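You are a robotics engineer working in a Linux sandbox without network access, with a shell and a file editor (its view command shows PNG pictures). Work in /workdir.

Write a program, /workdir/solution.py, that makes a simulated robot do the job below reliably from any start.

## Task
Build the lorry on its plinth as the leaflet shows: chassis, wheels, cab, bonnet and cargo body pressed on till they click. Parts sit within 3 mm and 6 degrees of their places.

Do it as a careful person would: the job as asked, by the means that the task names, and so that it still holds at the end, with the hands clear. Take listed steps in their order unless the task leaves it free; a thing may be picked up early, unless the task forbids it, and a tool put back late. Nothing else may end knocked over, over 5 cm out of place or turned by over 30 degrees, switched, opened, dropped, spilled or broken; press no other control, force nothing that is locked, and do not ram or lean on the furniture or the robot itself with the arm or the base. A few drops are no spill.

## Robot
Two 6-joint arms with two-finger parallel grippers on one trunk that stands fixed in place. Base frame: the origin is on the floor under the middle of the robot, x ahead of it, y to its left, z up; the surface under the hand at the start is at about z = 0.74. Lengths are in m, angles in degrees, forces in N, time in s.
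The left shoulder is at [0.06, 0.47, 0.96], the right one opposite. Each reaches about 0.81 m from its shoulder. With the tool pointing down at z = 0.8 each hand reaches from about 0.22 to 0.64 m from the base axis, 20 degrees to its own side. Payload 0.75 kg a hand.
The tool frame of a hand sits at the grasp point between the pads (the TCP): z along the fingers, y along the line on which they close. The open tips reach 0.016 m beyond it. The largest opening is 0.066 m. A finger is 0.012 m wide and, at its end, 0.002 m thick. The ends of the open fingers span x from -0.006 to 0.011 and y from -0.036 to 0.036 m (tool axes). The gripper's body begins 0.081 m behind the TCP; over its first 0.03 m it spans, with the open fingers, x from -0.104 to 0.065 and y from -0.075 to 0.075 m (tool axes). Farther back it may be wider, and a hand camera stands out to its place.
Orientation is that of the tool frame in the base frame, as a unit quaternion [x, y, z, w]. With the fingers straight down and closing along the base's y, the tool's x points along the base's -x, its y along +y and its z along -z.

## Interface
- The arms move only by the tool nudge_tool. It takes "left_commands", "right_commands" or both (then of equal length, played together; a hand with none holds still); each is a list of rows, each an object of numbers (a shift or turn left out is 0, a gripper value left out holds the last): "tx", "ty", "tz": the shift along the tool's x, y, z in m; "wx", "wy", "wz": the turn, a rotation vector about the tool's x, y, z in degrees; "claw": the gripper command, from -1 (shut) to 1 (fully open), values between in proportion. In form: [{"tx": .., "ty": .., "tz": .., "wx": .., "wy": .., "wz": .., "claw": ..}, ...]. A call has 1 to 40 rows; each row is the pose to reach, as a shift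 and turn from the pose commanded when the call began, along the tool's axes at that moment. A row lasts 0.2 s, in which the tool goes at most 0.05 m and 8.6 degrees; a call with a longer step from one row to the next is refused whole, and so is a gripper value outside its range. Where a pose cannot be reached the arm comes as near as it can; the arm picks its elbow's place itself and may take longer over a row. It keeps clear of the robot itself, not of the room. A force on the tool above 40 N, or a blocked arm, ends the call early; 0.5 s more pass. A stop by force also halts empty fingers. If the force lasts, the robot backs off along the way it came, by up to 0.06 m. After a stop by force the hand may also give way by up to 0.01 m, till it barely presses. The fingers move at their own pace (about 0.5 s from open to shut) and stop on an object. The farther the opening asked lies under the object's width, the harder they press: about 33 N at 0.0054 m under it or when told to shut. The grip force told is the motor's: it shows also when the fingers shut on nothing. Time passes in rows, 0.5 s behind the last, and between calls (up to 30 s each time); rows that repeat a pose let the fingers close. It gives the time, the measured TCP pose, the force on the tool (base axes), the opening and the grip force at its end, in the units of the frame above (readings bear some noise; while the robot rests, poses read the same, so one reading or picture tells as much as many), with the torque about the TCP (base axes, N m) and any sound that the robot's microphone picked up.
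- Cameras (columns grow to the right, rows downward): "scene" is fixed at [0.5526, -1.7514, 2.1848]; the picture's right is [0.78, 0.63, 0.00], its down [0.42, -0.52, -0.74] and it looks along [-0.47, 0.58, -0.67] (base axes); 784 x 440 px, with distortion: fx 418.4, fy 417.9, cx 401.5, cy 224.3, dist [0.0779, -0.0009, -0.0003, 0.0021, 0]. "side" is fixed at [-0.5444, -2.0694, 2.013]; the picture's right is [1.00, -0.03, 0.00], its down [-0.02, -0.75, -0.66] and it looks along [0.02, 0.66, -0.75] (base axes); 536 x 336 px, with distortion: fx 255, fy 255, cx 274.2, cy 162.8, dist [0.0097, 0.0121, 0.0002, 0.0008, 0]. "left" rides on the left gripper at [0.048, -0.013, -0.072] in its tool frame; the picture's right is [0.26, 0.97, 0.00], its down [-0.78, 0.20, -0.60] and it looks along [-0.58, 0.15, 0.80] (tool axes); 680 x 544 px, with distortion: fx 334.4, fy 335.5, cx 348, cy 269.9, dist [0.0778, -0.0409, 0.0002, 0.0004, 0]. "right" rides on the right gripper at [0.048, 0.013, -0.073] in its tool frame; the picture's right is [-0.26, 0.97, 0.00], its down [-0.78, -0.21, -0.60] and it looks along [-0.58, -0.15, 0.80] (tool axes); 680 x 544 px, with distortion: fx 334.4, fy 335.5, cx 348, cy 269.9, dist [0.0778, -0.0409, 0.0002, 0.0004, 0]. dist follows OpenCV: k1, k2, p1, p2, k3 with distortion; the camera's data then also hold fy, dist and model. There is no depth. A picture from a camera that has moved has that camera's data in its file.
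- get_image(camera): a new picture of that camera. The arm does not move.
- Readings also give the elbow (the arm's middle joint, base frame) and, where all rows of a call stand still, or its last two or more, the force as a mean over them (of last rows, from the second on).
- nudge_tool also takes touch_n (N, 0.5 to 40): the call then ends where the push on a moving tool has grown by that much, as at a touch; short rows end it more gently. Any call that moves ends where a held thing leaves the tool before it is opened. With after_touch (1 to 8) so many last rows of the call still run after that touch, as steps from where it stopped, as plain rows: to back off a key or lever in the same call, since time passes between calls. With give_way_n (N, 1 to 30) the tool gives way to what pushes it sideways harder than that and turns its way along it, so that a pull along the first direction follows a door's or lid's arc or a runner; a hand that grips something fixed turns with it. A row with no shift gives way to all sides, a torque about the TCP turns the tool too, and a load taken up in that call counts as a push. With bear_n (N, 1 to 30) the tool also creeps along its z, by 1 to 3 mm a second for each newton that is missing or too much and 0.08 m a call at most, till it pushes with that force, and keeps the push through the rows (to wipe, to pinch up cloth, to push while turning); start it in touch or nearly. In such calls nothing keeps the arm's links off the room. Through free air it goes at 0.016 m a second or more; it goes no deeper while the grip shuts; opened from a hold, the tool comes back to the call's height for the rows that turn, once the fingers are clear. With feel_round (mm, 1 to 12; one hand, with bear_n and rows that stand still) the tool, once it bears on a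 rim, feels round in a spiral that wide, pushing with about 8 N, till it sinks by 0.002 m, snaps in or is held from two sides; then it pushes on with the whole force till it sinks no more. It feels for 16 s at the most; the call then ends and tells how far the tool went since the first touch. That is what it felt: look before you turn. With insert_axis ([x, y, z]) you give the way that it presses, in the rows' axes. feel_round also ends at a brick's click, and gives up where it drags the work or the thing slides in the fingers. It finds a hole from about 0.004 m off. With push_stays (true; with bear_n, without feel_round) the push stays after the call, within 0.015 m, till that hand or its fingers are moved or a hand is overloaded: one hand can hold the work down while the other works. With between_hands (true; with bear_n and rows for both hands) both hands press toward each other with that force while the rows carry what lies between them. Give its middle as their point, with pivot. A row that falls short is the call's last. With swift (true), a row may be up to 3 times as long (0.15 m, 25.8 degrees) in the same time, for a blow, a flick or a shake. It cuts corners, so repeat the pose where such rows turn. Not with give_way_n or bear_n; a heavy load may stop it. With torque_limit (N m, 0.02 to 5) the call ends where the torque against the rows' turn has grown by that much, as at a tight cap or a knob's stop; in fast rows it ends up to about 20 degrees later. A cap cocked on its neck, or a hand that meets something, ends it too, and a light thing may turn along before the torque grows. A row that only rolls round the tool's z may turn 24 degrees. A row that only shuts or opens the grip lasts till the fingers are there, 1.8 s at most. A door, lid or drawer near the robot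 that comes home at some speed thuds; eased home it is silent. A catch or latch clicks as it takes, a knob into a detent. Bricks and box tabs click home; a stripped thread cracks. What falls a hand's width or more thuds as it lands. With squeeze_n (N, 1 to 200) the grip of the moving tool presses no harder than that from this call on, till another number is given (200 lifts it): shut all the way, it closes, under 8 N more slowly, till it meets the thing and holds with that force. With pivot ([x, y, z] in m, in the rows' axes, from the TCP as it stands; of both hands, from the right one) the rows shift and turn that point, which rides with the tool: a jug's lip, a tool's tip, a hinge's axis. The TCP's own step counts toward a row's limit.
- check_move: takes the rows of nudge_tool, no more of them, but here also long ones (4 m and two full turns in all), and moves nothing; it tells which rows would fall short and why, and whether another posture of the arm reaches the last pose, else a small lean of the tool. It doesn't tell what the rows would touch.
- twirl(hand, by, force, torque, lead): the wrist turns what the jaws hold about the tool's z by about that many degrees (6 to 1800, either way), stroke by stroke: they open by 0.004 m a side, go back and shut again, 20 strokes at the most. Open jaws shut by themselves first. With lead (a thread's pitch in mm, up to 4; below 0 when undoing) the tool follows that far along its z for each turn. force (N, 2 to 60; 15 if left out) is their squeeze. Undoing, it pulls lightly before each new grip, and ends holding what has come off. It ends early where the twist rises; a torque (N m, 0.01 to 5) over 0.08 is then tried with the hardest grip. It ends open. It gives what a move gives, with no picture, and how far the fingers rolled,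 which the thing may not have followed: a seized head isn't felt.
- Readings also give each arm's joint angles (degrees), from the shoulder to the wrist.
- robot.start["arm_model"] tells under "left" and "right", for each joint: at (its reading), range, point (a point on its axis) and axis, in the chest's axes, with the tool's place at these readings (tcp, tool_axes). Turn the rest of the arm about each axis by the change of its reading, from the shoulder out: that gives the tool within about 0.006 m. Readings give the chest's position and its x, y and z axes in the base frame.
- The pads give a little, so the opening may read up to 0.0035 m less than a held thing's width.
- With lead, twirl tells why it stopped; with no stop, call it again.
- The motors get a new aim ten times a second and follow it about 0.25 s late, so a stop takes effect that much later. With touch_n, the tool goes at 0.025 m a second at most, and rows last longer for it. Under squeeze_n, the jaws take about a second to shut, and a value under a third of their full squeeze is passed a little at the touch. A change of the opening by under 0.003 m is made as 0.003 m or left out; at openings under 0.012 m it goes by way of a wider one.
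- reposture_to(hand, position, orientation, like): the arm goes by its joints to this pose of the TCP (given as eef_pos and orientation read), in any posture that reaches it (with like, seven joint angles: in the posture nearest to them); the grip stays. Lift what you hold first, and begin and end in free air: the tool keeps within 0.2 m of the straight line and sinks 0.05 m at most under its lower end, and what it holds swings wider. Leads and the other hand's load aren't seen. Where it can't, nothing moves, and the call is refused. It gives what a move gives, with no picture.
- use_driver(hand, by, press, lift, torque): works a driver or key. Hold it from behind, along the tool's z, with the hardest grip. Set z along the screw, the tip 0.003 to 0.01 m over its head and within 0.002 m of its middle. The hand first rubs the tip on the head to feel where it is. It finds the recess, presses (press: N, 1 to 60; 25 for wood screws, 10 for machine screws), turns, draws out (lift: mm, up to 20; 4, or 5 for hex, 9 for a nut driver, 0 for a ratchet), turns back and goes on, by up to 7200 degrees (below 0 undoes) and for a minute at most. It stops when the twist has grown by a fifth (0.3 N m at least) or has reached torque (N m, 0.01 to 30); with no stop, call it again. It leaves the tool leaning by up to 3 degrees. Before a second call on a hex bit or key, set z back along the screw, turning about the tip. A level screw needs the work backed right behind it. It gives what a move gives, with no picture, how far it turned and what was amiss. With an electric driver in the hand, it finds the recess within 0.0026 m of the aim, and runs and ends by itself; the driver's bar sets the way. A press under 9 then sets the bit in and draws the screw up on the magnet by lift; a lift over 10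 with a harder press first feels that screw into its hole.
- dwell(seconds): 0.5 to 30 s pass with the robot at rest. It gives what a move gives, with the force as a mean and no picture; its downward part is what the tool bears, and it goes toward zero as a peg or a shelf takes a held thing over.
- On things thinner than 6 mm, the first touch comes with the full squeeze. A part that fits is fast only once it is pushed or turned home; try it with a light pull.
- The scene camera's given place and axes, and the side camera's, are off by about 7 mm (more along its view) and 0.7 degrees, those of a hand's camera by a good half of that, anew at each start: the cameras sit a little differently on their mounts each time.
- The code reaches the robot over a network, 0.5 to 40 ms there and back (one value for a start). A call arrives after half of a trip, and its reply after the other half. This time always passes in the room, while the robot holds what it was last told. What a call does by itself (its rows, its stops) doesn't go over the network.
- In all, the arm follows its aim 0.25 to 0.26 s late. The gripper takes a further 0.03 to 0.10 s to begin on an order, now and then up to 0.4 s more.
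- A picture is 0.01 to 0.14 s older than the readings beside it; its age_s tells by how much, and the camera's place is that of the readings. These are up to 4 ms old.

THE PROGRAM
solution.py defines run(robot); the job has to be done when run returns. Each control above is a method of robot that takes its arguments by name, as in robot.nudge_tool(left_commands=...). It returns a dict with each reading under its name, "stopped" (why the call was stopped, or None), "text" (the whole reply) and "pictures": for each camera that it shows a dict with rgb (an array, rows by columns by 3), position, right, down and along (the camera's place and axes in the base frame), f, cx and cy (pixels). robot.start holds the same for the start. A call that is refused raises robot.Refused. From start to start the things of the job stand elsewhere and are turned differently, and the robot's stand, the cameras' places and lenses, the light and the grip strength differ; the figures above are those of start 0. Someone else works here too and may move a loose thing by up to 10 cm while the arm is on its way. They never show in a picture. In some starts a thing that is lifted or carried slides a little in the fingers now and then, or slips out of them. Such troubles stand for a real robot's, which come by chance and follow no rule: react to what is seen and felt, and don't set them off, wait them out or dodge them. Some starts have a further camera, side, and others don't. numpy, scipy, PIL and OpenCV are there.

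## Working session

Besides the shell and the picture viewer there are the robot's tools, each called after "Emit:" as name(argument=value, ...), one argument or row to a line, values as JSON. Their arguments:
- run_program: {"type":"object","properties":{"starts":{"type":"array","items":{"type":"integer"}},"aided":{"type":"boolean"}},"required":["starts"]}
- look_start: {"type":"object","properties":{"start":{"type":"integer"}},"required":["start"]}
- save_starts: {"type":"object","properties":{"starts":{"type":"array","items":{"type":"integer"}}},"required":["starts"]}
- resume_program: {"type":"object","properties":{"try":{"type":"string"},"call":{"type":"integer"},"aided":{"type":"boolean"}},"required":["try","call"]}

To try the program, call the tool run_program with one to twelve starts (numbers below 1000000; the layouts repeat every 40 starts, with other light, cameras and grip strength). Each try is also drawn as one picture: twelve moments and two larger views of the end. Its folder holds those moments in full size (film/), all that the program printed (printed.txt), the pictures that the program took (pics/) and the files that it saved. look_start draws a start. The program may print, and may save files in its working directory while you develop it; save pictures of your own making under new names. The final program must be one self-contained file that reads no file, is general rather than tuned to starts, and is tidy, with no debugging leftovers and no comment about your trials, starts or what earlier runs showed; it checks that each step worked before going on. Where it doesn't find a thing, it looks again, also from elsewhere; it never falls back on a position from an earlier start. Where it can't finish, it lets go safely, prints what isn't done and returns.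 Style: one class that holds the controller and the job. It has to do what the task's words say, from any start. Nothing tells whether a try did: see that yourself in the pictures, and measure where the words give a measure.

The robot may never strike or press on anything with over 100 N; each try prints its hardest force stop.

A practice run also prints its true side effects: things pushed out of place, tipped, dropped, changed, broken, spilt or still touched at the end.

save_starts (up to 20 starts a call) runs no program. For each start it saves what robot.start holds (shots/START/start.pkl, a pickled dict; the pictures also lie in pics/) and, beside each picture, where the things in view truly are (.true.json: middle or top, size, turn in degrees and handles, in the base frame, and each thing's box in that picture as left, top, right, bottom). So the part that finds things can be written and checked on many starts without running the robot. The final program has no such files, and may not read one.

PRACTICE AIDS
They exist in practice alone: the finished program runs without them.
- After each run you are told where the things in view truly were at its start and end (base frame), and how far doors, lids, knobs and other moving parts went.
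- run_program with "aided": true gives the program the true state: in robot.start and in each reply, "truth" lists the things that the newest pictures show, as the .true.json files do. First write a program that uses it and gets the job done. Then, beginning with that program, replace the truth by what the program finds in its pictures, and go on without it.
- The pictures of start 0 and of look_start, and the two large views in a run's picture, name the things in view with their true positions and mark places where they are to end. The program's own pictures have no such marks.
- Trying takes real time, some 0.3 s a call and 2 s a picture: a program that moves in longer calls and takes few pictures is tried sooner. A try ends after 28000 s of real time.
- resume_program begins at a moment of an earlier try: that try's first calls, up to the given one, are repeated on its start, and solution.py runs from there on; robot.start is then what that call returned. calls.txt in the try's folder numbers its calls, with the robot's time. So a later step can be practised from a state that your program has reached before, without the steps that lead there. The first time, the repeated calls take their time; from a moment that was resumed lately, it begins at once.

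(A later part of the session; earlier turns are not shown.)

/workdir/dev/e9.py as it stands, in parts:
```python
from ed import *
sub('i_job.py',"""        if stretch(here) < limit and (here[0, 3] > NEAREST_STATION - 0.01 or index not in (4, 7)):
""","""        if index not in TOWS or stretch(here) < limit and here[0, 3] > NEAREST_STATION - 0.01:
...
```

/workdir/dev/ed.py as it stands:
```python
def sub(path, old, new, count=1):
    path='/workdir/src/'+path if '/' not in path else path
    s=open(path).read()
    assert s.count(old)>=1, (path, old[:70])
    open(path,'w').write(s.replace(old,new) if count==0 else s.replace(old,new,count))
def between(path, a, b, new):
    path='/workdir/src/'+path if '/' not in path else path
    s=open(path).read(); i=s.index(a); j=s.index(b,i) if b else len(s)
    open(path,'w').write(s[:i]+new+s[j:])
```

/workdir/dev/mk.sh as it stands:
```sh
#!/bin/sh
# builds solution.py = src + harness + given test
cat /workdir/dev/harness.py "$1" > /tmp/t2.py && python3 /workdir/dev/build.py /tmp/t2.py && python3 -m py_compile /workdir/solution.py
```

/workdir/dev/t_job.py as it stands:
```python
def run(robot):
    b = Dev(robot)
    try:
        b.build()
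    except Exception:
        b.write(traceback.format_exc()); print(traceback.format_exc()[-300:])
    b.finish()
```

Emit:
run_program(
  starts=[41,42,44,47,52,54,59,69],
  aided=true,
)

```text
start 41: the program ran to its end; ended at 265 s after 111 calls; force stops 0; side effects: lorry chassis is still touched; picture: runs/029_start41/film.png
truly, at the start (base frame, m): slate plinth middle [0.463, 0.061, 0.768], turned -91.0 degrees; lorry engine middle [0.338, 0.317, 0.765], turned -90.0 degrees; lorry radiator middle [0.353, 0.383, 0.77], turned -137.0 degrees; lorry seat middle [0.51, 0.492, 0.77], turned 170.0 degrees; lorry seat middle [0.503, 0.368, 0.77], turned 77.0 degrees; steering column middle [0.52, 0.417, 0.767], turned 155.0 degrees; lorry windscreen middle [0.573, -0.262, 0.767], turned -91.0 degrees; cab roof middle [0.553, -0.14, 0.756], turned -91.0 degrees; lorry fuel tank middle [0.593, 0.442, 0.763], turned -168.0 degrees; oil drum middle [0.465, -0.118, 0.769], turned -91.0 degrees; oil drum middle [0.482, -0.3, 0.769], turned 74.0 degrees; tailgate middle [0.531, -0.261, 0.761], turned -91.0 degrees; lorry chassis middle [0.458, 0.217, 0.764], turned -90.0 degrees; lorry cab middle [0.578, 0.335, 0.787], turned -90.0 degrees; lorry bonnet middle [0.427, 0.351, 0.773], turned -90.0 degrees; cargo body middle [0.347, -0.139, 0.772], turned -91.0 degrees
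truly, at the end (base frame, m): slate plinth middle [0.463, 0.061, 0.768], turned -91.0 degrees; lorry engine middle [0.338, 0.317, 0.765], turned -90.0 degrees; lorry radiator middle [0.353, 0.383, 0.77], turned -137.0 degrees; lorry seat middle [0.51, 0.492, 0.77], turned 170.0 degrees; lorry seat middle [0.503, 0.368, 0.77], turned 77.0 degrees; steering column middle [0.52, 0.417, 0.767], turned 155.0 degrees; lorry windscreen middle [0.573, -0.262, 0.767], turned -91.0 degrees; cab roof middle [0.553, -0.14, 0.756], turned -91.0 degrees; lorry fuel tank middle [0.593, 0.442, 0.763], turned -168.0 degrees; oil drum middle [0.465, -0.118, 0.769], turned -91.0 degrees; lorry chassis middle [0.46, 0.062, 0.798], turned -91.0 degrees; lorry cab middle [0.578, 0.335, 0.787], turned -90.0 degrees; lorry bonnet middle [0.427, 0.351, 0.773], turned -90.0 degrees; cargo body middle [0.347, -0.139, 0.772], turned -91.0 degrees; lorry wheel middle [0.342, 0.453, 0.774], turned 149.0 degrees; lorry wheel middle [0.432, 0.453, 0.774], turned 149.0 degrees
Setback: stopped in row 5 (left hand): the held thing left the tool; the commanded pose is now the measured one
in, top)
    ~~~~~~~~~~~~^^^^^^^^^^^^^^^^^^^^^^^^
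  File "solution.py", line 2166, in line_up
    self.observe(eyes, FINE_FIT, [arm.held] * (arm.held.score > 0.3))
                                 ~~~~~~~~~~~^~~~~~~~~~~~~~~~~~~~~~~~
TypeError: can't multiply sequence by non-int of type 'numpy.bool'

start 42: the program ran to its end; ended at 157 s after 65 calls; force stops 0; side effects: lorry chassis is still touched; picture: runs/029_start42/film.png
truly, at the start (base frame, m): slate plinth middle [0.404, 0.054, 0.768], turned -92.0 degrees; lorry engine middle [0.288, 0.317, 0.765], turned -90.0 degrees; lorry radiator middle [0.372, 0.517, 0.746], turned 175.0 degrees; lorry seat middle [0.458, 0.457, 0.77], turned -90.0 degrees; lorry seat middle [0.458, 0.395, 0.77], turned -90.0 degrees; steering column middle [0.458, 0.323, 0.767], turned -90.0 degrees; lorry windscreen middle [0.544, -0.243, 0.767], turned -86.0 degrees; cab roof middle [0.514, -0.122, 0.756], turned -86.0 degrees; lorry fuel tank middle [0.532, 0.443, 0.763], turned -90.0 degrees; oil drum middle [0.407, -0.075, 0.769], turned -87.0 degrees; oil drum middle [0.281, -0.28, 0.769], turned -18.0 degrees; tailgate middle [0.502, -0.245, 0.761], turned -86.0 degrees; lorry chassis middle [0.408, 0.217, 0.764], turned -90.0 degrees; lorry cab middle [0.528, 0.335, 0.787], turned -90.0 degrees; lorry bonnet middle [0.377, 0.351, 0.773], turned -90.0 degrees; cargo body middle [0.298, -0.13, 0.772], turned -5.0 degrees
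truly, at the end (base frame, m): slate plinth middle [0.404, 0.054, 0.768], turned -92.0 degrees; lorry engine middle [0.288, 0.317, 0.765], turned -90.0 degrees; lorry seat middle [0.458, 0.457, 0.77], turned -90.0 degrees; lorry seat middle [0.458, 0.395, 0.77], turned -90.0 degrees; steering column middle [0.458, 0.323, 0.767], turned -90.0 degrees; lorry windscreen middle [0.544, -0.243, 0.767], turned -86.0 degrees; cab roof middle [0.514, -0.122, 0.756], turned -86.0 degrees; lorry fuel tank middle [0.532, 0.443, 0.763], turned -90.0 degrees; oil drum middle [0.407, -0.075, 0.769], turned -87.0 degrees; oil drum middle [0.281, -0.28, 0.769], turned -18.0 degrees; tailgate middle [0.502, -0.245, 0.761], turned -86.0 degrees; lorry chassis middle [0.403, 0.053, 0.802], turned -92.0 degrees; lorry cab middle [0.528, 0.335, 0.787], turned -90.0 degrees; lorry bonnet middle [0.377, 0.351, 0.773], turned -90.0 degrees; cargo body middle [0.298, -0.13, 0.772], turned -5.0 degrees; lorry wheel middle [0.292, 0.453, 0.774], turned 149.0 degrees
in, top)
    ~~~~~~~~~~~~^^^^^^^^^^^^^^^^^^^^^^^^
  File "solution.py", line 2166, in line_up
    self.observe(eyes, FINE_FIT, [arm.held] * (arm.held.score > 0.3))
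                                 ~~~~~~~~~~~^~~~~~~~~~~~~~~~~~~~~~~~
TypeError: can't multiply sequence by non-int of type 'numpy.bool'

start 44: the program ran to its end; ended at 159 s after 67 calls; force stops 0; side effects: lorry chassis is still touched; picture: runs/029_start44/film.png
truly, at the start (base frame, m): slate plinth middle [0.458, 0.047, 0.768], turned -98.0 degrees; lorry engine middle [0.513, 0.461, 0.765], turned -3.0 degrees; lorry radiator middle [0.346, 0.367, 0.77], turned 134.0 degrees; lorry seat middle [0.502, 0.3, 0.77], turned -36.0 degrees; lorry seat middle [0.357, 0.29, 0.77], turned -175.0 degrees; steering column middle [0.427, 0.499, 0.759], turned 154.0 degrees; lorry windscreen middle [0.6, -0.253, 0.767], turned -90.0 degrees; cab roof middle [0.578, -0.131, 0.756], turned -90.0 degrees; lorry fuel tank middle [0.582, 0.443, 0.763], turned -90.0 degrees; oil drum middle [0.513, -0.088, 0.769], turned -134.0 degrees; oil drum middle [0.476, -0.273, 0.769], turned -74.0 degrees; tailgate middle [0.558, -0.253, 0.761], turned -90.0 degrees; lorry chassis middle [0.458, 0.217, 0.764], turned -90.0 degrees; lorry cab middle [0.578, 0.335, 0.787], turned -90.0 degrees; lorry bonnet middle [0.427, 0.351, 0.773], turned -90.0 degrees; cargo body middle [0.372, -0.133, 0.772], turned -90.0 degrees
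truly, at the end (base frame, m): slate plinth middle [0.458, 0.047, 0.768], turned -98.0 degrees; lorry engine middle [0.513, 0.461, 0.765], turned -3.0 degrees; lorry radiator middle [0.346, 0.367, 0.77], turned 134.0 degrees; lorry seat middle [0.502, 0.3, 0.77], turned -36.0 degrees; lorry seat middle [0.357, 0.29, 0.77], turned -175.0 degrees; lorry windscreen middle [0.6, -0.253, 0.767], turned -90.0 degrees; cab roof middle [0.578, -0.131, 0.756], turned -90.0 degrees; lorry fuel tank middle [0.582, 0.443, 0.763], turned -90.0 degrees; oil drum middle [0.513, -0.088, 0.769], turned -134.0 degrees; oil drum middle [0.476, -0.273, 0.769], turned -74.0 degrees; tailgate middle [0.558, -0.253, 0.761], turned -90.0 degrees; lorry chassis middle [0.455, 0.047, 0.801], turned -98.0 degrees; lorry cab middle [0.578, 0.335, 0.787], turned -90.0 degrees; lorry bonnet middle [0.427, 0.351, 0.773], turned -90.0 degrees; cargo body middle [0.372, -0.133, 0.772], turned -90.0 degrees; lorry wheel middle [0.342, 0.453, 0.774], turned 149.0 degrees
in, top)
    ~~~~~~~~~~~~^^^^^^^^^^^^^^^^^^^^^^^^
  File "solution.py", line 2166, in line_up
    self.observe(eyes, FINE_FIT, [arm.held] * (arm.held.score > 0.3))
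                                 ~~~~~~~~~~~^~~~~~~~~~~~~~~~~~~~~~~~
TypeError: can't multiply sequence by non-int of type 'numpy.bool'

start 47: the program ran to its end; ended at 157 s after 65 calls; force stops 0; side effects: lorry chassis is still touched; picture: runs/029_start47/film.png
truly, at the start (base frame, m): slate plinth middle [0.415, 0.087, 0.768], turned -90.0 degrees; lorry engine middle [0.273, 0.362, 0.765], turned -15.0 degrees; lorry radiator middle [0.326, 0.531, 0.77], turned 1.0 degrees; lorry seat middle [0.493, 0.522, 0.77], turned 11.0 degrees; lorry seat middle [0.458, 0.445, 0.77], turned -90.0 degrees; steering column middle [0.458, 0.373, 0.767], turned -90.0 degrees; lorry windscreen middle [0.55, -0.203, 0.767], turned -90.0 degrees; cab roof middle [0.528, -0.081, 0.756], turned -90.0 degrees; lorry fuel tank middle [0.532, 0.493, 0.763], turned -90.0 degrees; oil drum middle [0.441, -0.023, 0.769], turned -73.0 degrees; oil drum middle [0.523, -0.33, 0.769], turned 170.0 degrees; tailgate middle [0.508, -0.203, 0.761], turned -90.0 degrees; lorry chassis middle [0.408, 0.267, 0.764], turned -90.0 degrees; lorry cab middle [0.528, 0.385, 0.787], turned -90.0 degrees; lorry bonnet middle [0.377, 0.401, 0.773], turned -90.0 degrees; cargo body middle [0.322, -0.083, 0.772], turned -90.0 degrees
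truly, at the end (base frame, m): slate plinth middle [0.415, 0.087, 0.768], turned -90.0 degrees; lorry engine middle [0.273, 0.362, 0.765], turned -15.0 degrees; lorry radiator middle [0.326, 0.531, 0.77], turned 1.0 degrees; lorry seat middle [0.493, 0.522, 0.77], turned 11.0 degrees; lorry seat middle [0.458, 0.445, 0.77], turned -90.0 degrees; lorry windscreen middle [0.55, -0.203, 0.767], turned -90.0 degrees; cab roof middle [0.528, -0.081, 0.756], turned -90.0 degrees; lorry fuel tank middle [0.532, 0.493, 0.763], turned -90.0 degrees; oil drum middle [0.441, -0.023, 0.769], turned -73.0 degrees; oil drum middle [0.523, -0.33, 0.769], turned 170.0 degrees; tailgate middle [0.508, -0.203, 0.761], turned -90.0 degrees; lorry chassis middle [0.413, 0.086, 0.802], turned -90.0 degrees; lorry cab middle [0.528, 0.385, 0.787], turned -90.0 degrees; lorry bonnet middle [0.377, 0.401, 0.773], turned -90.0 degrees; cargo body middle [0.322, -0.083, 0.772], turned -90.0 degrees; lorry wheel middle [0.292, 0.503, 0.774], turned 149.0 degrees
in, top)
    ~~~~~~~~~~~~^^^^^^^^^^^^^^^^^^^^^^^^
  File "solution.py", line 2166, in line_up
    self.observe(eyes, FINE_FIT, [arm.held] * (arm.held.score > 0.3))
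                                 ~~~~~~~~~~~^~~~~~~~~~~~~~~~~~~~~~~~
TypeError: can't multiply sequence by non-int of type 'numpy.bool'

start 52: the program ran to its end; ended at 159 s after 67 calls; force stops 0; side effects: lorry chassis is still touched; picture: runs/029_start52/film.png
truly, at the start (base frame, m): slate plinth middle [0.408, 0.1, 0.768], turned -88.0 degrees; lorry engine middle [0.288, 0.367, 0.765], turned -90.0 degrees; lorry radiator middle [0.261, 0.45, 0.77], turned 59.0 degrees; lorry seat middle [0.509, 0.568, 0.753], turned -85.0 degrees; lorry seat middle [0.456, 0.431, 0.77], turned -173.0 degrees; steering column middle [0.309, 0.431, 0.767], turned 143.0 degrees; lorry windscreen middle [0.55, -0.203, 0.767], turned -90.0 degrees; cab roof middle [0.528, -0.081, 0.756], turned -90.0 degrees; lorry fuel tank middle [0.568, 0.475, 0.763], turned 122.0 degrees; oil drum middle [0.48, 0.015, 0.76], turned -6.0 degrees; oil drum middle [0.429, -0.183, 0.769], turned -7.0 degrees; lorry chassis middle [0.408, 0.267, 0.764], turned -90.0 degrees; lorry cab middle [0.528, 0.385, 0.787], turned -90.0 degrees; lorry bonnet middle [0.377, 0.401, 0.773], turned -90.0 degrees; cargo body middle [0.393, -0.067, 0.772], turned -93.0 degrees; lorry wheel middle [0.292, 0.503, 0.774], turned 150.0 degrees
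truly, at the end (base frame, m): slate plinth middle [0.408, 0.1, 0.768], turned -88.0 degrees; lorry engine middle [0.288, 0.367, 0.765], turned -90.0 degrees; lorry windscreen middle [0.55, -0.203, 0.767], turned -90.0 degrees; cab roof middle [0.528, -0.081, 0.756], turned -90.0 degrees; lorry fuel tank middle [0.568, 0.475, 0.763], turned 122.0 degrees; oil drum middle [0.48, 0.015, 0.76], turned -6.0 degrees; oil drum middle [0.429, -0.183, 0.769], turned -7.0 degrees; lorry chassis middle [0.406, 0.101, 0.802], turned -88.0 degrees; lorry cab middle [0.528, 0.385, 0.787], turned -90.0 degrees; lorry bonnet middle [0.377, 0.401, 0.773], turned -90.0 degrees; cargo body middle [0.393, -0.067, 0.772], turned -93.0 degrees; lorry wheel middle [0.292, 0.503, 0.774], turned 149.0 degrees; lorry wheel middle [0.382, 0.503, 0.774], turned 149.0 degrees; lorry wheel middle [0.292, -0.313, 0.774], turned 150.0 degrees; lorry wheel middle [0.382, -0.313, 0.774], turned 150.0 degrees; lorry wheel middle [0.477, -0.365, 0.754], turned 40.0 degrees
in, top)
    ~~~~~~~~~~~~^^^^^^^^^^^^^^^^^^^^^^^^
  File "solution.py", line 2166, in line_up
    self.observe(eyes, FINE_FIT, [arm.held] * (arm.held.score > 0.3))
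                                 ~~~~~~~~~~~^~~~~~~~~~~~~~~~~~~~~~~~
TypeError: can't multiply sequence by non-int of type 'numpy.bool'

start 54: the program ran to its end; ended at 156 s after 65 calls; force stops 0; side effects: lorry chassis is still touched; picture: runs/029_start54/film.png
truly, at the start (base frame, m): slate plinth middle [0.459, 0.043, 0.768], turned -91.0 degrees; lorry engine middle [0.338, 0.317, 0.765], turned -90.0 degrees; lorry radiator middle [0.369, 0.489, 0.77], turned -11.0 degrees; lorry seat middle [0.433, 0.525, 0.753], turned -101.0 degrees; lorry seat middle [0.362, 0.388, 0.77], turned 85.0 degrees; steering column middle [0.5, 0.293, 0.767], turned -133.0 degrees; lorry windscreen middle [0.6, -0.253, 0.767], turned -90.0 degrees; cab roof middle [0.578, -0.131, 0.756], turned -90.0 degrees; lorry fuel tank middle [0.594, 0.455, 0.763], turned 23.0 degrees; oil drum middle [0.498, -0.045, 0.76], turned 136.0 degrees; oil drum middle [0.468, -0.282, 0.769], turned 77.0 degrees; tailgate middle [0.558, -0.253, 0.761], turned -90.0 degrees; lorry chassis middle [0.458, 0.217, 0.764], turned -90.0 degrees; lorry cab middle [0.578, 0.335, 0.787], turned -90.0 degrees; lorry bonnet middle [0.427, 0.351, 0.773], turned -90.0 degrees; cargo body middle [0.372, -0.133, 0.772], turned -90.0 degrees
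truly, at the end (base frame, m): slate plinth middle [0.459, 0.043, 0.768], turned -91.0 degrees; lorry engine middle [0.338, 0.317, 0.765], turned -90.0 degrees; lorry radiator middle [0.369, 0.489, 0.77], turned -11.0 degrees; lorry seat middle [0.433, 0.525, 0.753], turned -101.0 degrees; lorry seat middle [0.362, 0.388, 0.77], turned 85.0 degrees; steering column middle [0.5, 0.293, 0.767], turned -133.0 degrees; lorry windscreen middle [0.6, -0.253, 0.767], turned -90.0 degrees; cab roof middle [0.578, -0.131, 0.756], turned -90.0 degrees; lorry fuel tank middle [0.594, 0.455, 0.763], turned 23.0 degrees; oil drum middle [0.498, -0.045, 0.76], turned 136.0 degrees; oil drum middle [0.468, -0.282, 0.769], turned 77.0 degrees; tailgate middle [0.558, -0.253, 0.761], turned -90.0 degrees; lorry chassis middle [0.457, 0.042, 0.802], turned -91.0 degrees; lorry cab middle [0.578, 0.335, 0.787], turned -90.0 degrees; lorry bonnet middle [0.427, 0.351, 0.773], turned -90.0 degrees; cargo body middle [0.372, -0.133, 0.772], turned -90.0 degrees
in, top)
    ~~~~~~~~~~~~^^^^^^^^^^^^^^^^^^^^^^^^
  File "solution.py", line 2166, in line_up
    self.observe(eyes, FINE_FIT, [arm.held] * (arm.held.score > 0.3))
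                                 ~~~~~~~~~~~^~~~~~~~~~~~~~~~~~~~~~~~
TypeError: can't multiply sequence by non-int of type 'numpy.bool'

start 59: the program ran to its end; ended at 161 s after 68 calls; force stops 0; side effects: lorry chassis is still touched; picture: runs/029_start59/film.png
truly, at the start (base frame, m): slate plinth middle [0.465, 0.1, 0.768], turned -91.0 degrees; lorry engine middle [0.316, 0.356, 0.765], turned -155.0 degrees; lorry radiator middle [0.377, 0.567, 0.75], turned 109.0 degrees; lorry seat middle [0.358, 0.432, 0.77], turned 107.0 degrees; lorry seat middle [0.492, 0.521, 0.77], turned 170.0 degrees; steering column middle [0.501, 0.366, 0.767], turned -170.0 degrees; lorry windscreen middle [0.6, -0.203, 0.767], turned -90.0 degrees; cab roof middle [0.578, -0.081, 0.756], turned -90.0 degrees; lorry fuel tank middle [0.582, 0.493, 0.763], turned -90.0 degrees; oil drum middle [0.52, -0.059, 0.769], turned 90.0 degrees; oil drum middle [0.51, -0.237, 0.769], turned 96.0 degrees; tailgate middle [0.558, -0.203, 0.761], turned -90.0 degrees; lorry chassis middle [0.458, 0.267, 0.764], turned -90.0 degrees; lorry cab middle [0.578, 0.385, 0.787], turned -90.0 degrees; lorry bonnet middle [0.427, 0.401, 0.773], turned -90.0 degrees; cargo body middle [0.365, -0.059, 0.772], turned -68.0 degrees
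truly, at the end (base frame, m): slate plinth middle [0.465, 0.1, 0.768], turned -91.0 degrees; lorry engine middle [0.316, 0.356, 0.765], turned -155.0 degrees; lorry radiator middle [0.377, 0.567, 0.75], turned 109.0 degrees; lorry seat middle [0.492, 0.521, 0.77], turned 170.0 degrees; steering column middle [0.501, 0.366, 0.767], turned -170.0 degrees; lorry windscreen middle [0.6, -0.203, 0.767], turned -90.0 degrees; cab roof middle [0.578, -0.081, 0.756], turned -90.0 degrees; lorry fuel tank middle [0.582, 0.493, 0.763], turned -90.0 degrees; oil drum middle [0.52, -0.059, 0.769], turned 90.0 degrees; oil drum middle [0.51, -0.237, 0.769], turned 96.0 degrees; tailgate middle [0.558, -0.203, 0.761], turned -90.0 degrees; lorry chassis middle [0.463, 0.101, 0.801], turned -91.0 degrees; lorry cab middle [0.578, 0.385, 0.787], turned -90.0 degrees; lorry bonnet middle [0.427, 0.401, 0.773], turned -90.0 degrees; cargo body middle [0.365, -0.059, 0.772], turned -68.0 degrees; lorry wheel middle [0.342, 0.503, 0.774], turned 149.0 degrees
in, top)
    ~~~~~~~~~~~~^^^^^^^^^^^^^^^^^^^^^^^^
  File "solution.py", line 2166, in line_up
    self.observe(eyes, FINE_FIT, [arm.held] * (arm.held.score > 0.3))
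                                 ~~~~~~~~~~~^~~~~~~~~~~~~~~~~~~~~~~~
TypeError: can't multiply sequence by non-int of type 'numpy.bool'

start 69: the program ran to its end; ended at 231 s after 107 calls; force stops 0; side effects: lorry chassis is still touched; picture: runs/029_start69/film.png
truly, at the start (base frame, m): slate plinth middle [0.507, 0.042, 0.768], turned -89.0 degrees; lorry engine middle [0.401, 0.306, 0.765], turned -76.0 degrees; lorry radiator middle [0.376, 0.361, 0.77], turned -87.0 degrees; lorry seat middle [0.58, 0.462, 0.77], turned -111.0 degrees; lorry seat middle [0.551, 0.377, 0.77], turned -87.0 degrees; steering column middle [0.514, 0.498, 0.759], turned 145.0 degrees; lorry windscreen middle [0.65, -0.253, 0.767], turned -90.0 degrees; cab roof middle [0.625, -0.15, 0.756], turned -166.0 degrees; lorry fuel tank middle [0.655, 0.413, 0.763], turned -125.0 degrees; oil drum middle [0.557, -0.074, 0.769], turned -108.0 degrees; oil drum middle [0.7, -0.379, 0.754], turned -102.0 degrees; tailgate middle [0.608, -0.253, 0.761], turned -90.0 degrees; lorry chassis middle [0.509, 0.197, 0.764], turned -87.0 degrees; lorry cab middle [0.624, 0.32, 0.787], turned -87.0 degrees; lorry bonnet middle [0.473, 0.329, 0.773], turned -87.0 degrees; cargo body middle [0.369, -0.133, 0.772], turned 93.0 degrees
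truly, at the end (base frame, m): slate plinth middle [0.507, 0.042, 0.768], turned -89.0 degrees; lorry engine middle [0.401, 0.306, 0.765], turned -76.0 degrees; lorry radiator middle [0.376, 0.361, 0.77], turned -87.0 degrees; lorry seat middle [0.58, 0.462, 0.77], turned -111.0 degrees; lorry seat middle [0.551, 0.377, 0.77], turned -87.0 degrees; steering column middle [0.514, 0.498, 0.759], turned 145.0 degrees; lorry windscreen middle [0.609, -0.253, 0.767], turned -91.0 degrees; cab roof middle [0.585, -0.15, 0.756], turned -166.0 degrees; lorry fuel tank middle [0.655, 0.413, 0.763], turned -125.0 degrees; oil drum middle [0.518, -0.073, 0.769], turned -109.0 degrees; oil drum middle [0.7, -0.379, 0.754], turned -102.0 degrees; tailgate middle [0.567, -0.252, 0.761], turned -91.0 degrees; lorry chassis middle [0.505, 0.043, 0.802], turned -89.0 degrees; lorry cab middle [0.624, 0.32, 0.787], turned -87.0 degrees; lorry bonnet middle [0.473, 0.329, 0.773], turned -87.0 degrees; cargo body middle [0.329, -0.13, 0.772], turned 92.0 degrees
in, top)
    ~~~~~~~~~~~~^^^^^^^^^^^^^^^^^^^^^^^^
  File "solution.py", line 2166, in line_up
    self.observe(eyes, FINE_FIT, [arm.held] * (arm.held.score > 0.3))
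                                 ~~~~~~~~~~~^~~~~~~~~~~~~~~~~~~~~~~~
TypeError: can't multiply sequence by non-int of type 'numpy.bool'
```

```bash
cd /workdir; grep -n -E "\] \* [\(a-z]|\) \* \(" src/*.py | grep -E "\[[a-z_.]+\] \*|\[:2\] \*" | cut -c1-170; cat > /tmp/e5.py <<'EOF'
from ed import *
sub('i_job.py', "[arm.held] * (arm.held.score > 0.3))", "[arm.held] if arm.held.score > 0.3 else [])")
EOF
dev/py /tmp/e5.py; grep -v "^  #" runs/029_start41/log.txt | grep -v judge | cut -c1-200 | head -40; grep -h "judge" runs/029_start*/log.txt | grep -c "sure False"; grep -h "judge" runs/029_start*/log.txt | grep "sure False" | cut -c1-170
```

```text
src/a_geo.py:164:        seen.append((eye + rays[some] * hit.t[some, None], hit.paint[some], area))
src/c_see.py:60:        keep = (points[:, 2] > 0.02) & usable(view, uv) & (form.lottery[k] * pitch < np.linalg.norm(along, axis=1))
src/c_see.py:140:    areas = form.aspects.areas[aspect] * view.focal.prod() / (eyes ** 2).sum(1)
src/f_find.py:125:        for detail, keep, jitter in SIFTINGS[:2] * askew + SIFTINGS + [(150, 5 + 3 * leans, 0)]:
src/g_move.py:251:            costs += [cost] * len(rolls)
src/i_job.py:243:            self.observe([arm] + [giver] * bool(giver.held), schedule)
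src/i_job.py:381:        self.observe(eyes, FINE_FIT, [arm.held] * (arm.held.score > 0.3))
   97 0 chassis: plan left 0.6 regrasp False hands 0 [-2.   0.  30.4] [  0.  172.5   0. ]
  look [13] tool [-0.7 -0.5  0.8] plinth [ 0.1 -0.3 -0. ] left:0.85/118 plin:0.50/106 chas:0.67/580 cab:0.63/492 bonn:0.69/372
  look [14] tool [-0.3 -0.3 -0.1] plinth [ 0.  -0.1 -0. ] left:0.85/114 plin:0.47/96 chas:0.61/631 cab:0.64/525 bonn:0.58/193
  look [15] tool [-0.7 -0.3  0. ] plinth [ 0. -0. -0.] left:0.84/111 plin:0.44/86 chas:0.60/656 cab:0.65/426 bonn:0.54/112
  150 0 chassis: SETBACK RuntimeError('stopped in row 5 (left hand): the held thing left the tool; the commanded pose is now the measured one') 
    at attempt><lambda>>fit>insert>hover>travel>follow>drive
  look [16] tool [ 0.9  0.4 -1.2] plinth [-0.  -0.3 -0. ] left:0.85/151 righ:0.66/66 plin:0.59/459 cab:0.63/560 bonn:0.68/301 stee:0.60/157 seat:0.31/187 roof:0.69/47 tank:0.55/155
  look [17] tool [-1.1  0.4  0.4] plinth [-0.1 -0.1 -0. ] left:0.84/281 righ:0.64/273 plin:0.59/464 radi:0.74/191 engi:0.62/194 cab:0.71/569 bonn:0.68/218 roof:0.67/110 carg:0.61/366 drum:0.70/85 drum
  look [18] tool [ 0.7 -0.4 -1.7] plinth [-0.1  0.1  0. ] left:0.69/303 plin:0.73/419 radi:0.63/61 engi:0.50/111 cab:0.66/459 bonn:0.54/85 stee:0.52/121 seat:0.64/106 seat:0.46/129 tank:0.50/205
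  look [19] tool [ 0.2  0.  -0.1] plinth [-0.  -0.1 -0. ] left:0.84/226 righ:0.68/64 plin:0.51/396 cab:0.63/422 bonn:0.69/515 stee:0.59/144 seat:0.59/88 seat:0.35/167 roof:0.69/56 tank:0.53/198
  look [20] tool [-0.6  0.3  0.3] plinth [-0. -0.  0.] left:0.84/324 righ:0.65/285 plin:0.60/424 whee:0.55/132 radi:0.68/163 engi:0.52/170 cab:0.71/563 bonn:0.71/286 stee:0.58/127 seat:0.31/44 roof:0.
  look [21] tool [ 0.1  0.1 -0.8] plinth [-0.   0.1 -0. ] left:0.61/378 plin:0.76/355 whee:0.50/51 whee:0.55/157 engi:0.54/57 cab:0.77/96 bonn:0.58/354 stee:0.53/102 seat:0.64/66 seat:0.49/137
  229 0 chassis: plan left 0.6 regrasp False hands 0 [-9.1 -0.  29.4] [179.6   0.   11.8]
  look [22] tool [-0.1 -0.2  0.7] plinth [-0. -0. -0.] left:0.88/163 plin:0.48/307 chas:0.67/723 bonn:0.54/297
  look [23] tool [-0.4  0.  -0. ] plinth [-0. -0. -0.] left:0.87/157 plin:0.47/262 chas:0.65/789 bonn:0.55/183
  look [24] tool [-0.  -0.1  0.2] plinth [-0. -0.  0.] left:0.87/183 plin:0.45/191 chas:0.55/867 bonn:0.47/92
  look [25] tool [ 0.8  0.4 -1.4] plinth [ 0.   0.8 -0.1] hand [-0.3  0.  -0.1 -0.5  0.   0.1] left:0.67/122 righ:0.59/103 plin:0.84/169 chas:0.59/824
  look [26, 27] tool [-0.1  0.2 -0.1] plinth [-0.4  0.1  0. ] hand [-0.1  0.   0.1  0.1  0.   0. ] left:0.69/252 righ:0.72/214 plin:0.68/671 chas:0.59/1561 cab:0.44/133 bonn:0.55/81 stee:0.45/46 roof:
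Traceback (most recent call last):
  File "solution.py", line 2540, in run
    b.build()
    ~~~~~~~^^
  File "solution.py", line 2441, in build
    self.assemble()
    ~~~~~~~~~~~~~^^
  File "solution.py", line 2433, in assemble
    if not self.persist(lambda: self.fit(index), lambda: body.fitted, 8):
           ~~~~~~~~~~~~^^^^^^^^^^^^^^^^^^^^^^^^^^^^^^^^^^^^^^^^^^^^^^^^^
  File "solution.py", line 2417, in persist
    if done() or not (self.attempt(action) or any(self.attempt(self.recover) for _ in range(3))):
                      ~~~~~~~~~~~~^^^^^^^^
  File "solution.py", line 2407, in attempt
    action()
    ~~~~~~^^
  File "solution.py", line 2433, in <lambda>
    if not self.persist(lambda: self.fit(index), lambda: body.fitted, 8):
                                ~~~~~~~~^^^^^^^
  File "solution.py", line 2385, in fit
    self.insert(index, grasp)
    ~~~~~~~~~~~^^^^^^^^^^^^^^
20
   97 survey: judge roof found True sure False at [ 555.9 -138.4  756.1] up [ 0.  0. 10.] | 5248(c4735 s0.67 n1116) 4782(c4360 s0.60 n1079) 4624(c4440 s0.64 n822) 4594(c4
   97 survey: judge drum found True sure False at [ 485.1 -299.   771.2] up [-0.  0. 10.] | 1377(c1101 s0.70 n620) 1279(c1027 s0.68 n605) 289(c683 s0.25 n524) 271(c680 s0
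  190 0 chassis: judge chassis found True sure False at [456.4 218.3 763.9] up [ 0.  0. 10.] | 9192(c8437 s0.59 n1979) 5287(c7634 s0.36 n2052) 4168(c7586 s0.32 n1929) 303
   97 survey: judge roof found True sure False at [ 515.6 -125.1  756. ] up [-0.  0. 10.] | 4830(c4314 s0.70 n1058) 4391(c3952 s0.64 n1041) 4110(c3928 s0.63 n796) 4096(c3
   97 survey: judge radiator found True sure False at [371.1 515.1 748.3] up [-10.  -0.  -0.] | 1360(c1187 s0.64 n504) 1245(c1142 s0.54 n553) 943(c956 s0.49 n484) 933(c99
   97 survey: judge seat found True sure False at [458.1 392.6 771.6] up [ 0.  0. 10.] | 1176(c939 s0.62 n673) 1043(c862 s0.56 n621) 560(c708 s0.38 n646) 549(c578 s0.43 n
   96 survey: judge roof found True sure False at [ 576.1 -134.2  756. ] up [ 0.  0. 10.] | 4589(c4063 s0.73 n1024) 4172(c3723 s0.67 n990) 3946(c3777 s0.63 n750) 3928(c37
   96 survey: judge radiator found True sure False at [345.5 365.5 771.1] up [-0.  0. 10.] | 887(c699 s0.65 n485) 787(c639 s0.67 n402) 769(c628 s0.65 n400) 26(c-7 s0.38 n
   98 survey: judge roof found True sure False at [530.4 -84.3 756. ] up [ 0.  0. 10.] | 5585(c5018 s0.68 n1195) 5055(c4585 s0.63 n1131) 4810(c4628 s0.62 n866) 4755(c4566
   96 survey: judge roof found True sure False at [534.4 -82.7 756. ] up [ 0.  0. 10.] | 5105(c4561 s0.72 n1052) 4649(c4184 s0.66 n1027) 4466(c4298 s0.63 n780) 4403(c4245
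   96 survey: judge drum found True sure False at [486.6  14.4 759.5] up [8. 4. 4.] | 709(c612 s0.64 n269) 694(c610 s0.64 n261) 218(c445 s0.27 n333) 67(c37 s0.58 n104) 
   96 survey: judge seat found True sure False at [517.3 567.5 752.2] up [  0. -10.   0.] | 765(c617 s0.63 n448) 734(c653 s0.50 n619) 425(c399 s0.47 n476) 365(c477 s0.36 
   96 survey: judge roof found True sure False at [ 578.6 -129.6  756. ] up [ 0.  0. 10.] | 5157(c4621 s0.70 n1086) 4712(c4253 s0.65 n1060) 4455(c4274 s0.64 n807) 4422(c4
   96 survey: judge drum found True sure False at [498.4 -42.9 761.4] up [7. 5. 5.] | 814(c694 s0.61 n365) 788(c683 s0.66 n311) 556(c646 s0.42 n413) -40(c94 s0.12 n321) 
   96 survey: judge seat found True sure False at [432.8 527.8 752.2] up [ -0. -10.  -0.] | 693(c558 s0.65 n384) 618(c493 s0.54 n489) 291(c341 s0.39 n458) 262(c333 s0.37 
   97 survey: judge roof found True sure False at [577.6 -84.8 756. ] up [ 0.  0. 10.] | 3778(c3359 s0.68 n918) 3396(c3045 s0.62 n899) 3209(c3080 s0.58 n689) 3190(c3076 s
   97 survey: judge radiator found True sure False at [384.2 565.6 750.4] up [-10.  -1.  -1.] | 998(c837 s0.61 n518) 880(c793 s0.53 n527) 687(c647 s0.50 n525) 607(c623 s0
   97 survey: judge seat found True sure False at [362.6 430.2 770.8] up [ 0. -0. 10.] | 927(c719 s0.55 n753) 866(c660 s0.58 n680) 384(c501 s0.36 n708) 372(c479 s0.37 n63
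   94 survey: judge roof found True sure False at [ 635.1 -147.4  756. ] up [-0.  0. 10.] | 4037(c3584 s0.72 n890) 3638(c3268 s0.62 n925) 3569(c3380 s0.68 n693) 3531(c338
   94 survey: judge drum found True sure False at [ 711.8 -376.9  754.8] up [9. 5. 0.] | 523(c383 s0.68 n368) 512(c383 s0.68 n345) 263(c342 s0.37 n334) 44(c85 s0.29 n229)
```

```bash
cd /workdir && sh dev/mk.sh dev/t_job.py && rm -rf dev/bak/src_029 && cp -r src dev/bak/src_030 && grep -n "body.presses\|take(" src/i_job.py
```

```text
75:                self.take(body, grasp, Z * LIFT)
263:    def take(self, body, grasp, lift):
433:            body.presses += 1
434:            costs = np.roll(2 * np.arange(len(points)), body.presses - 1)
594:        self.take(body, grasp, lift)
```

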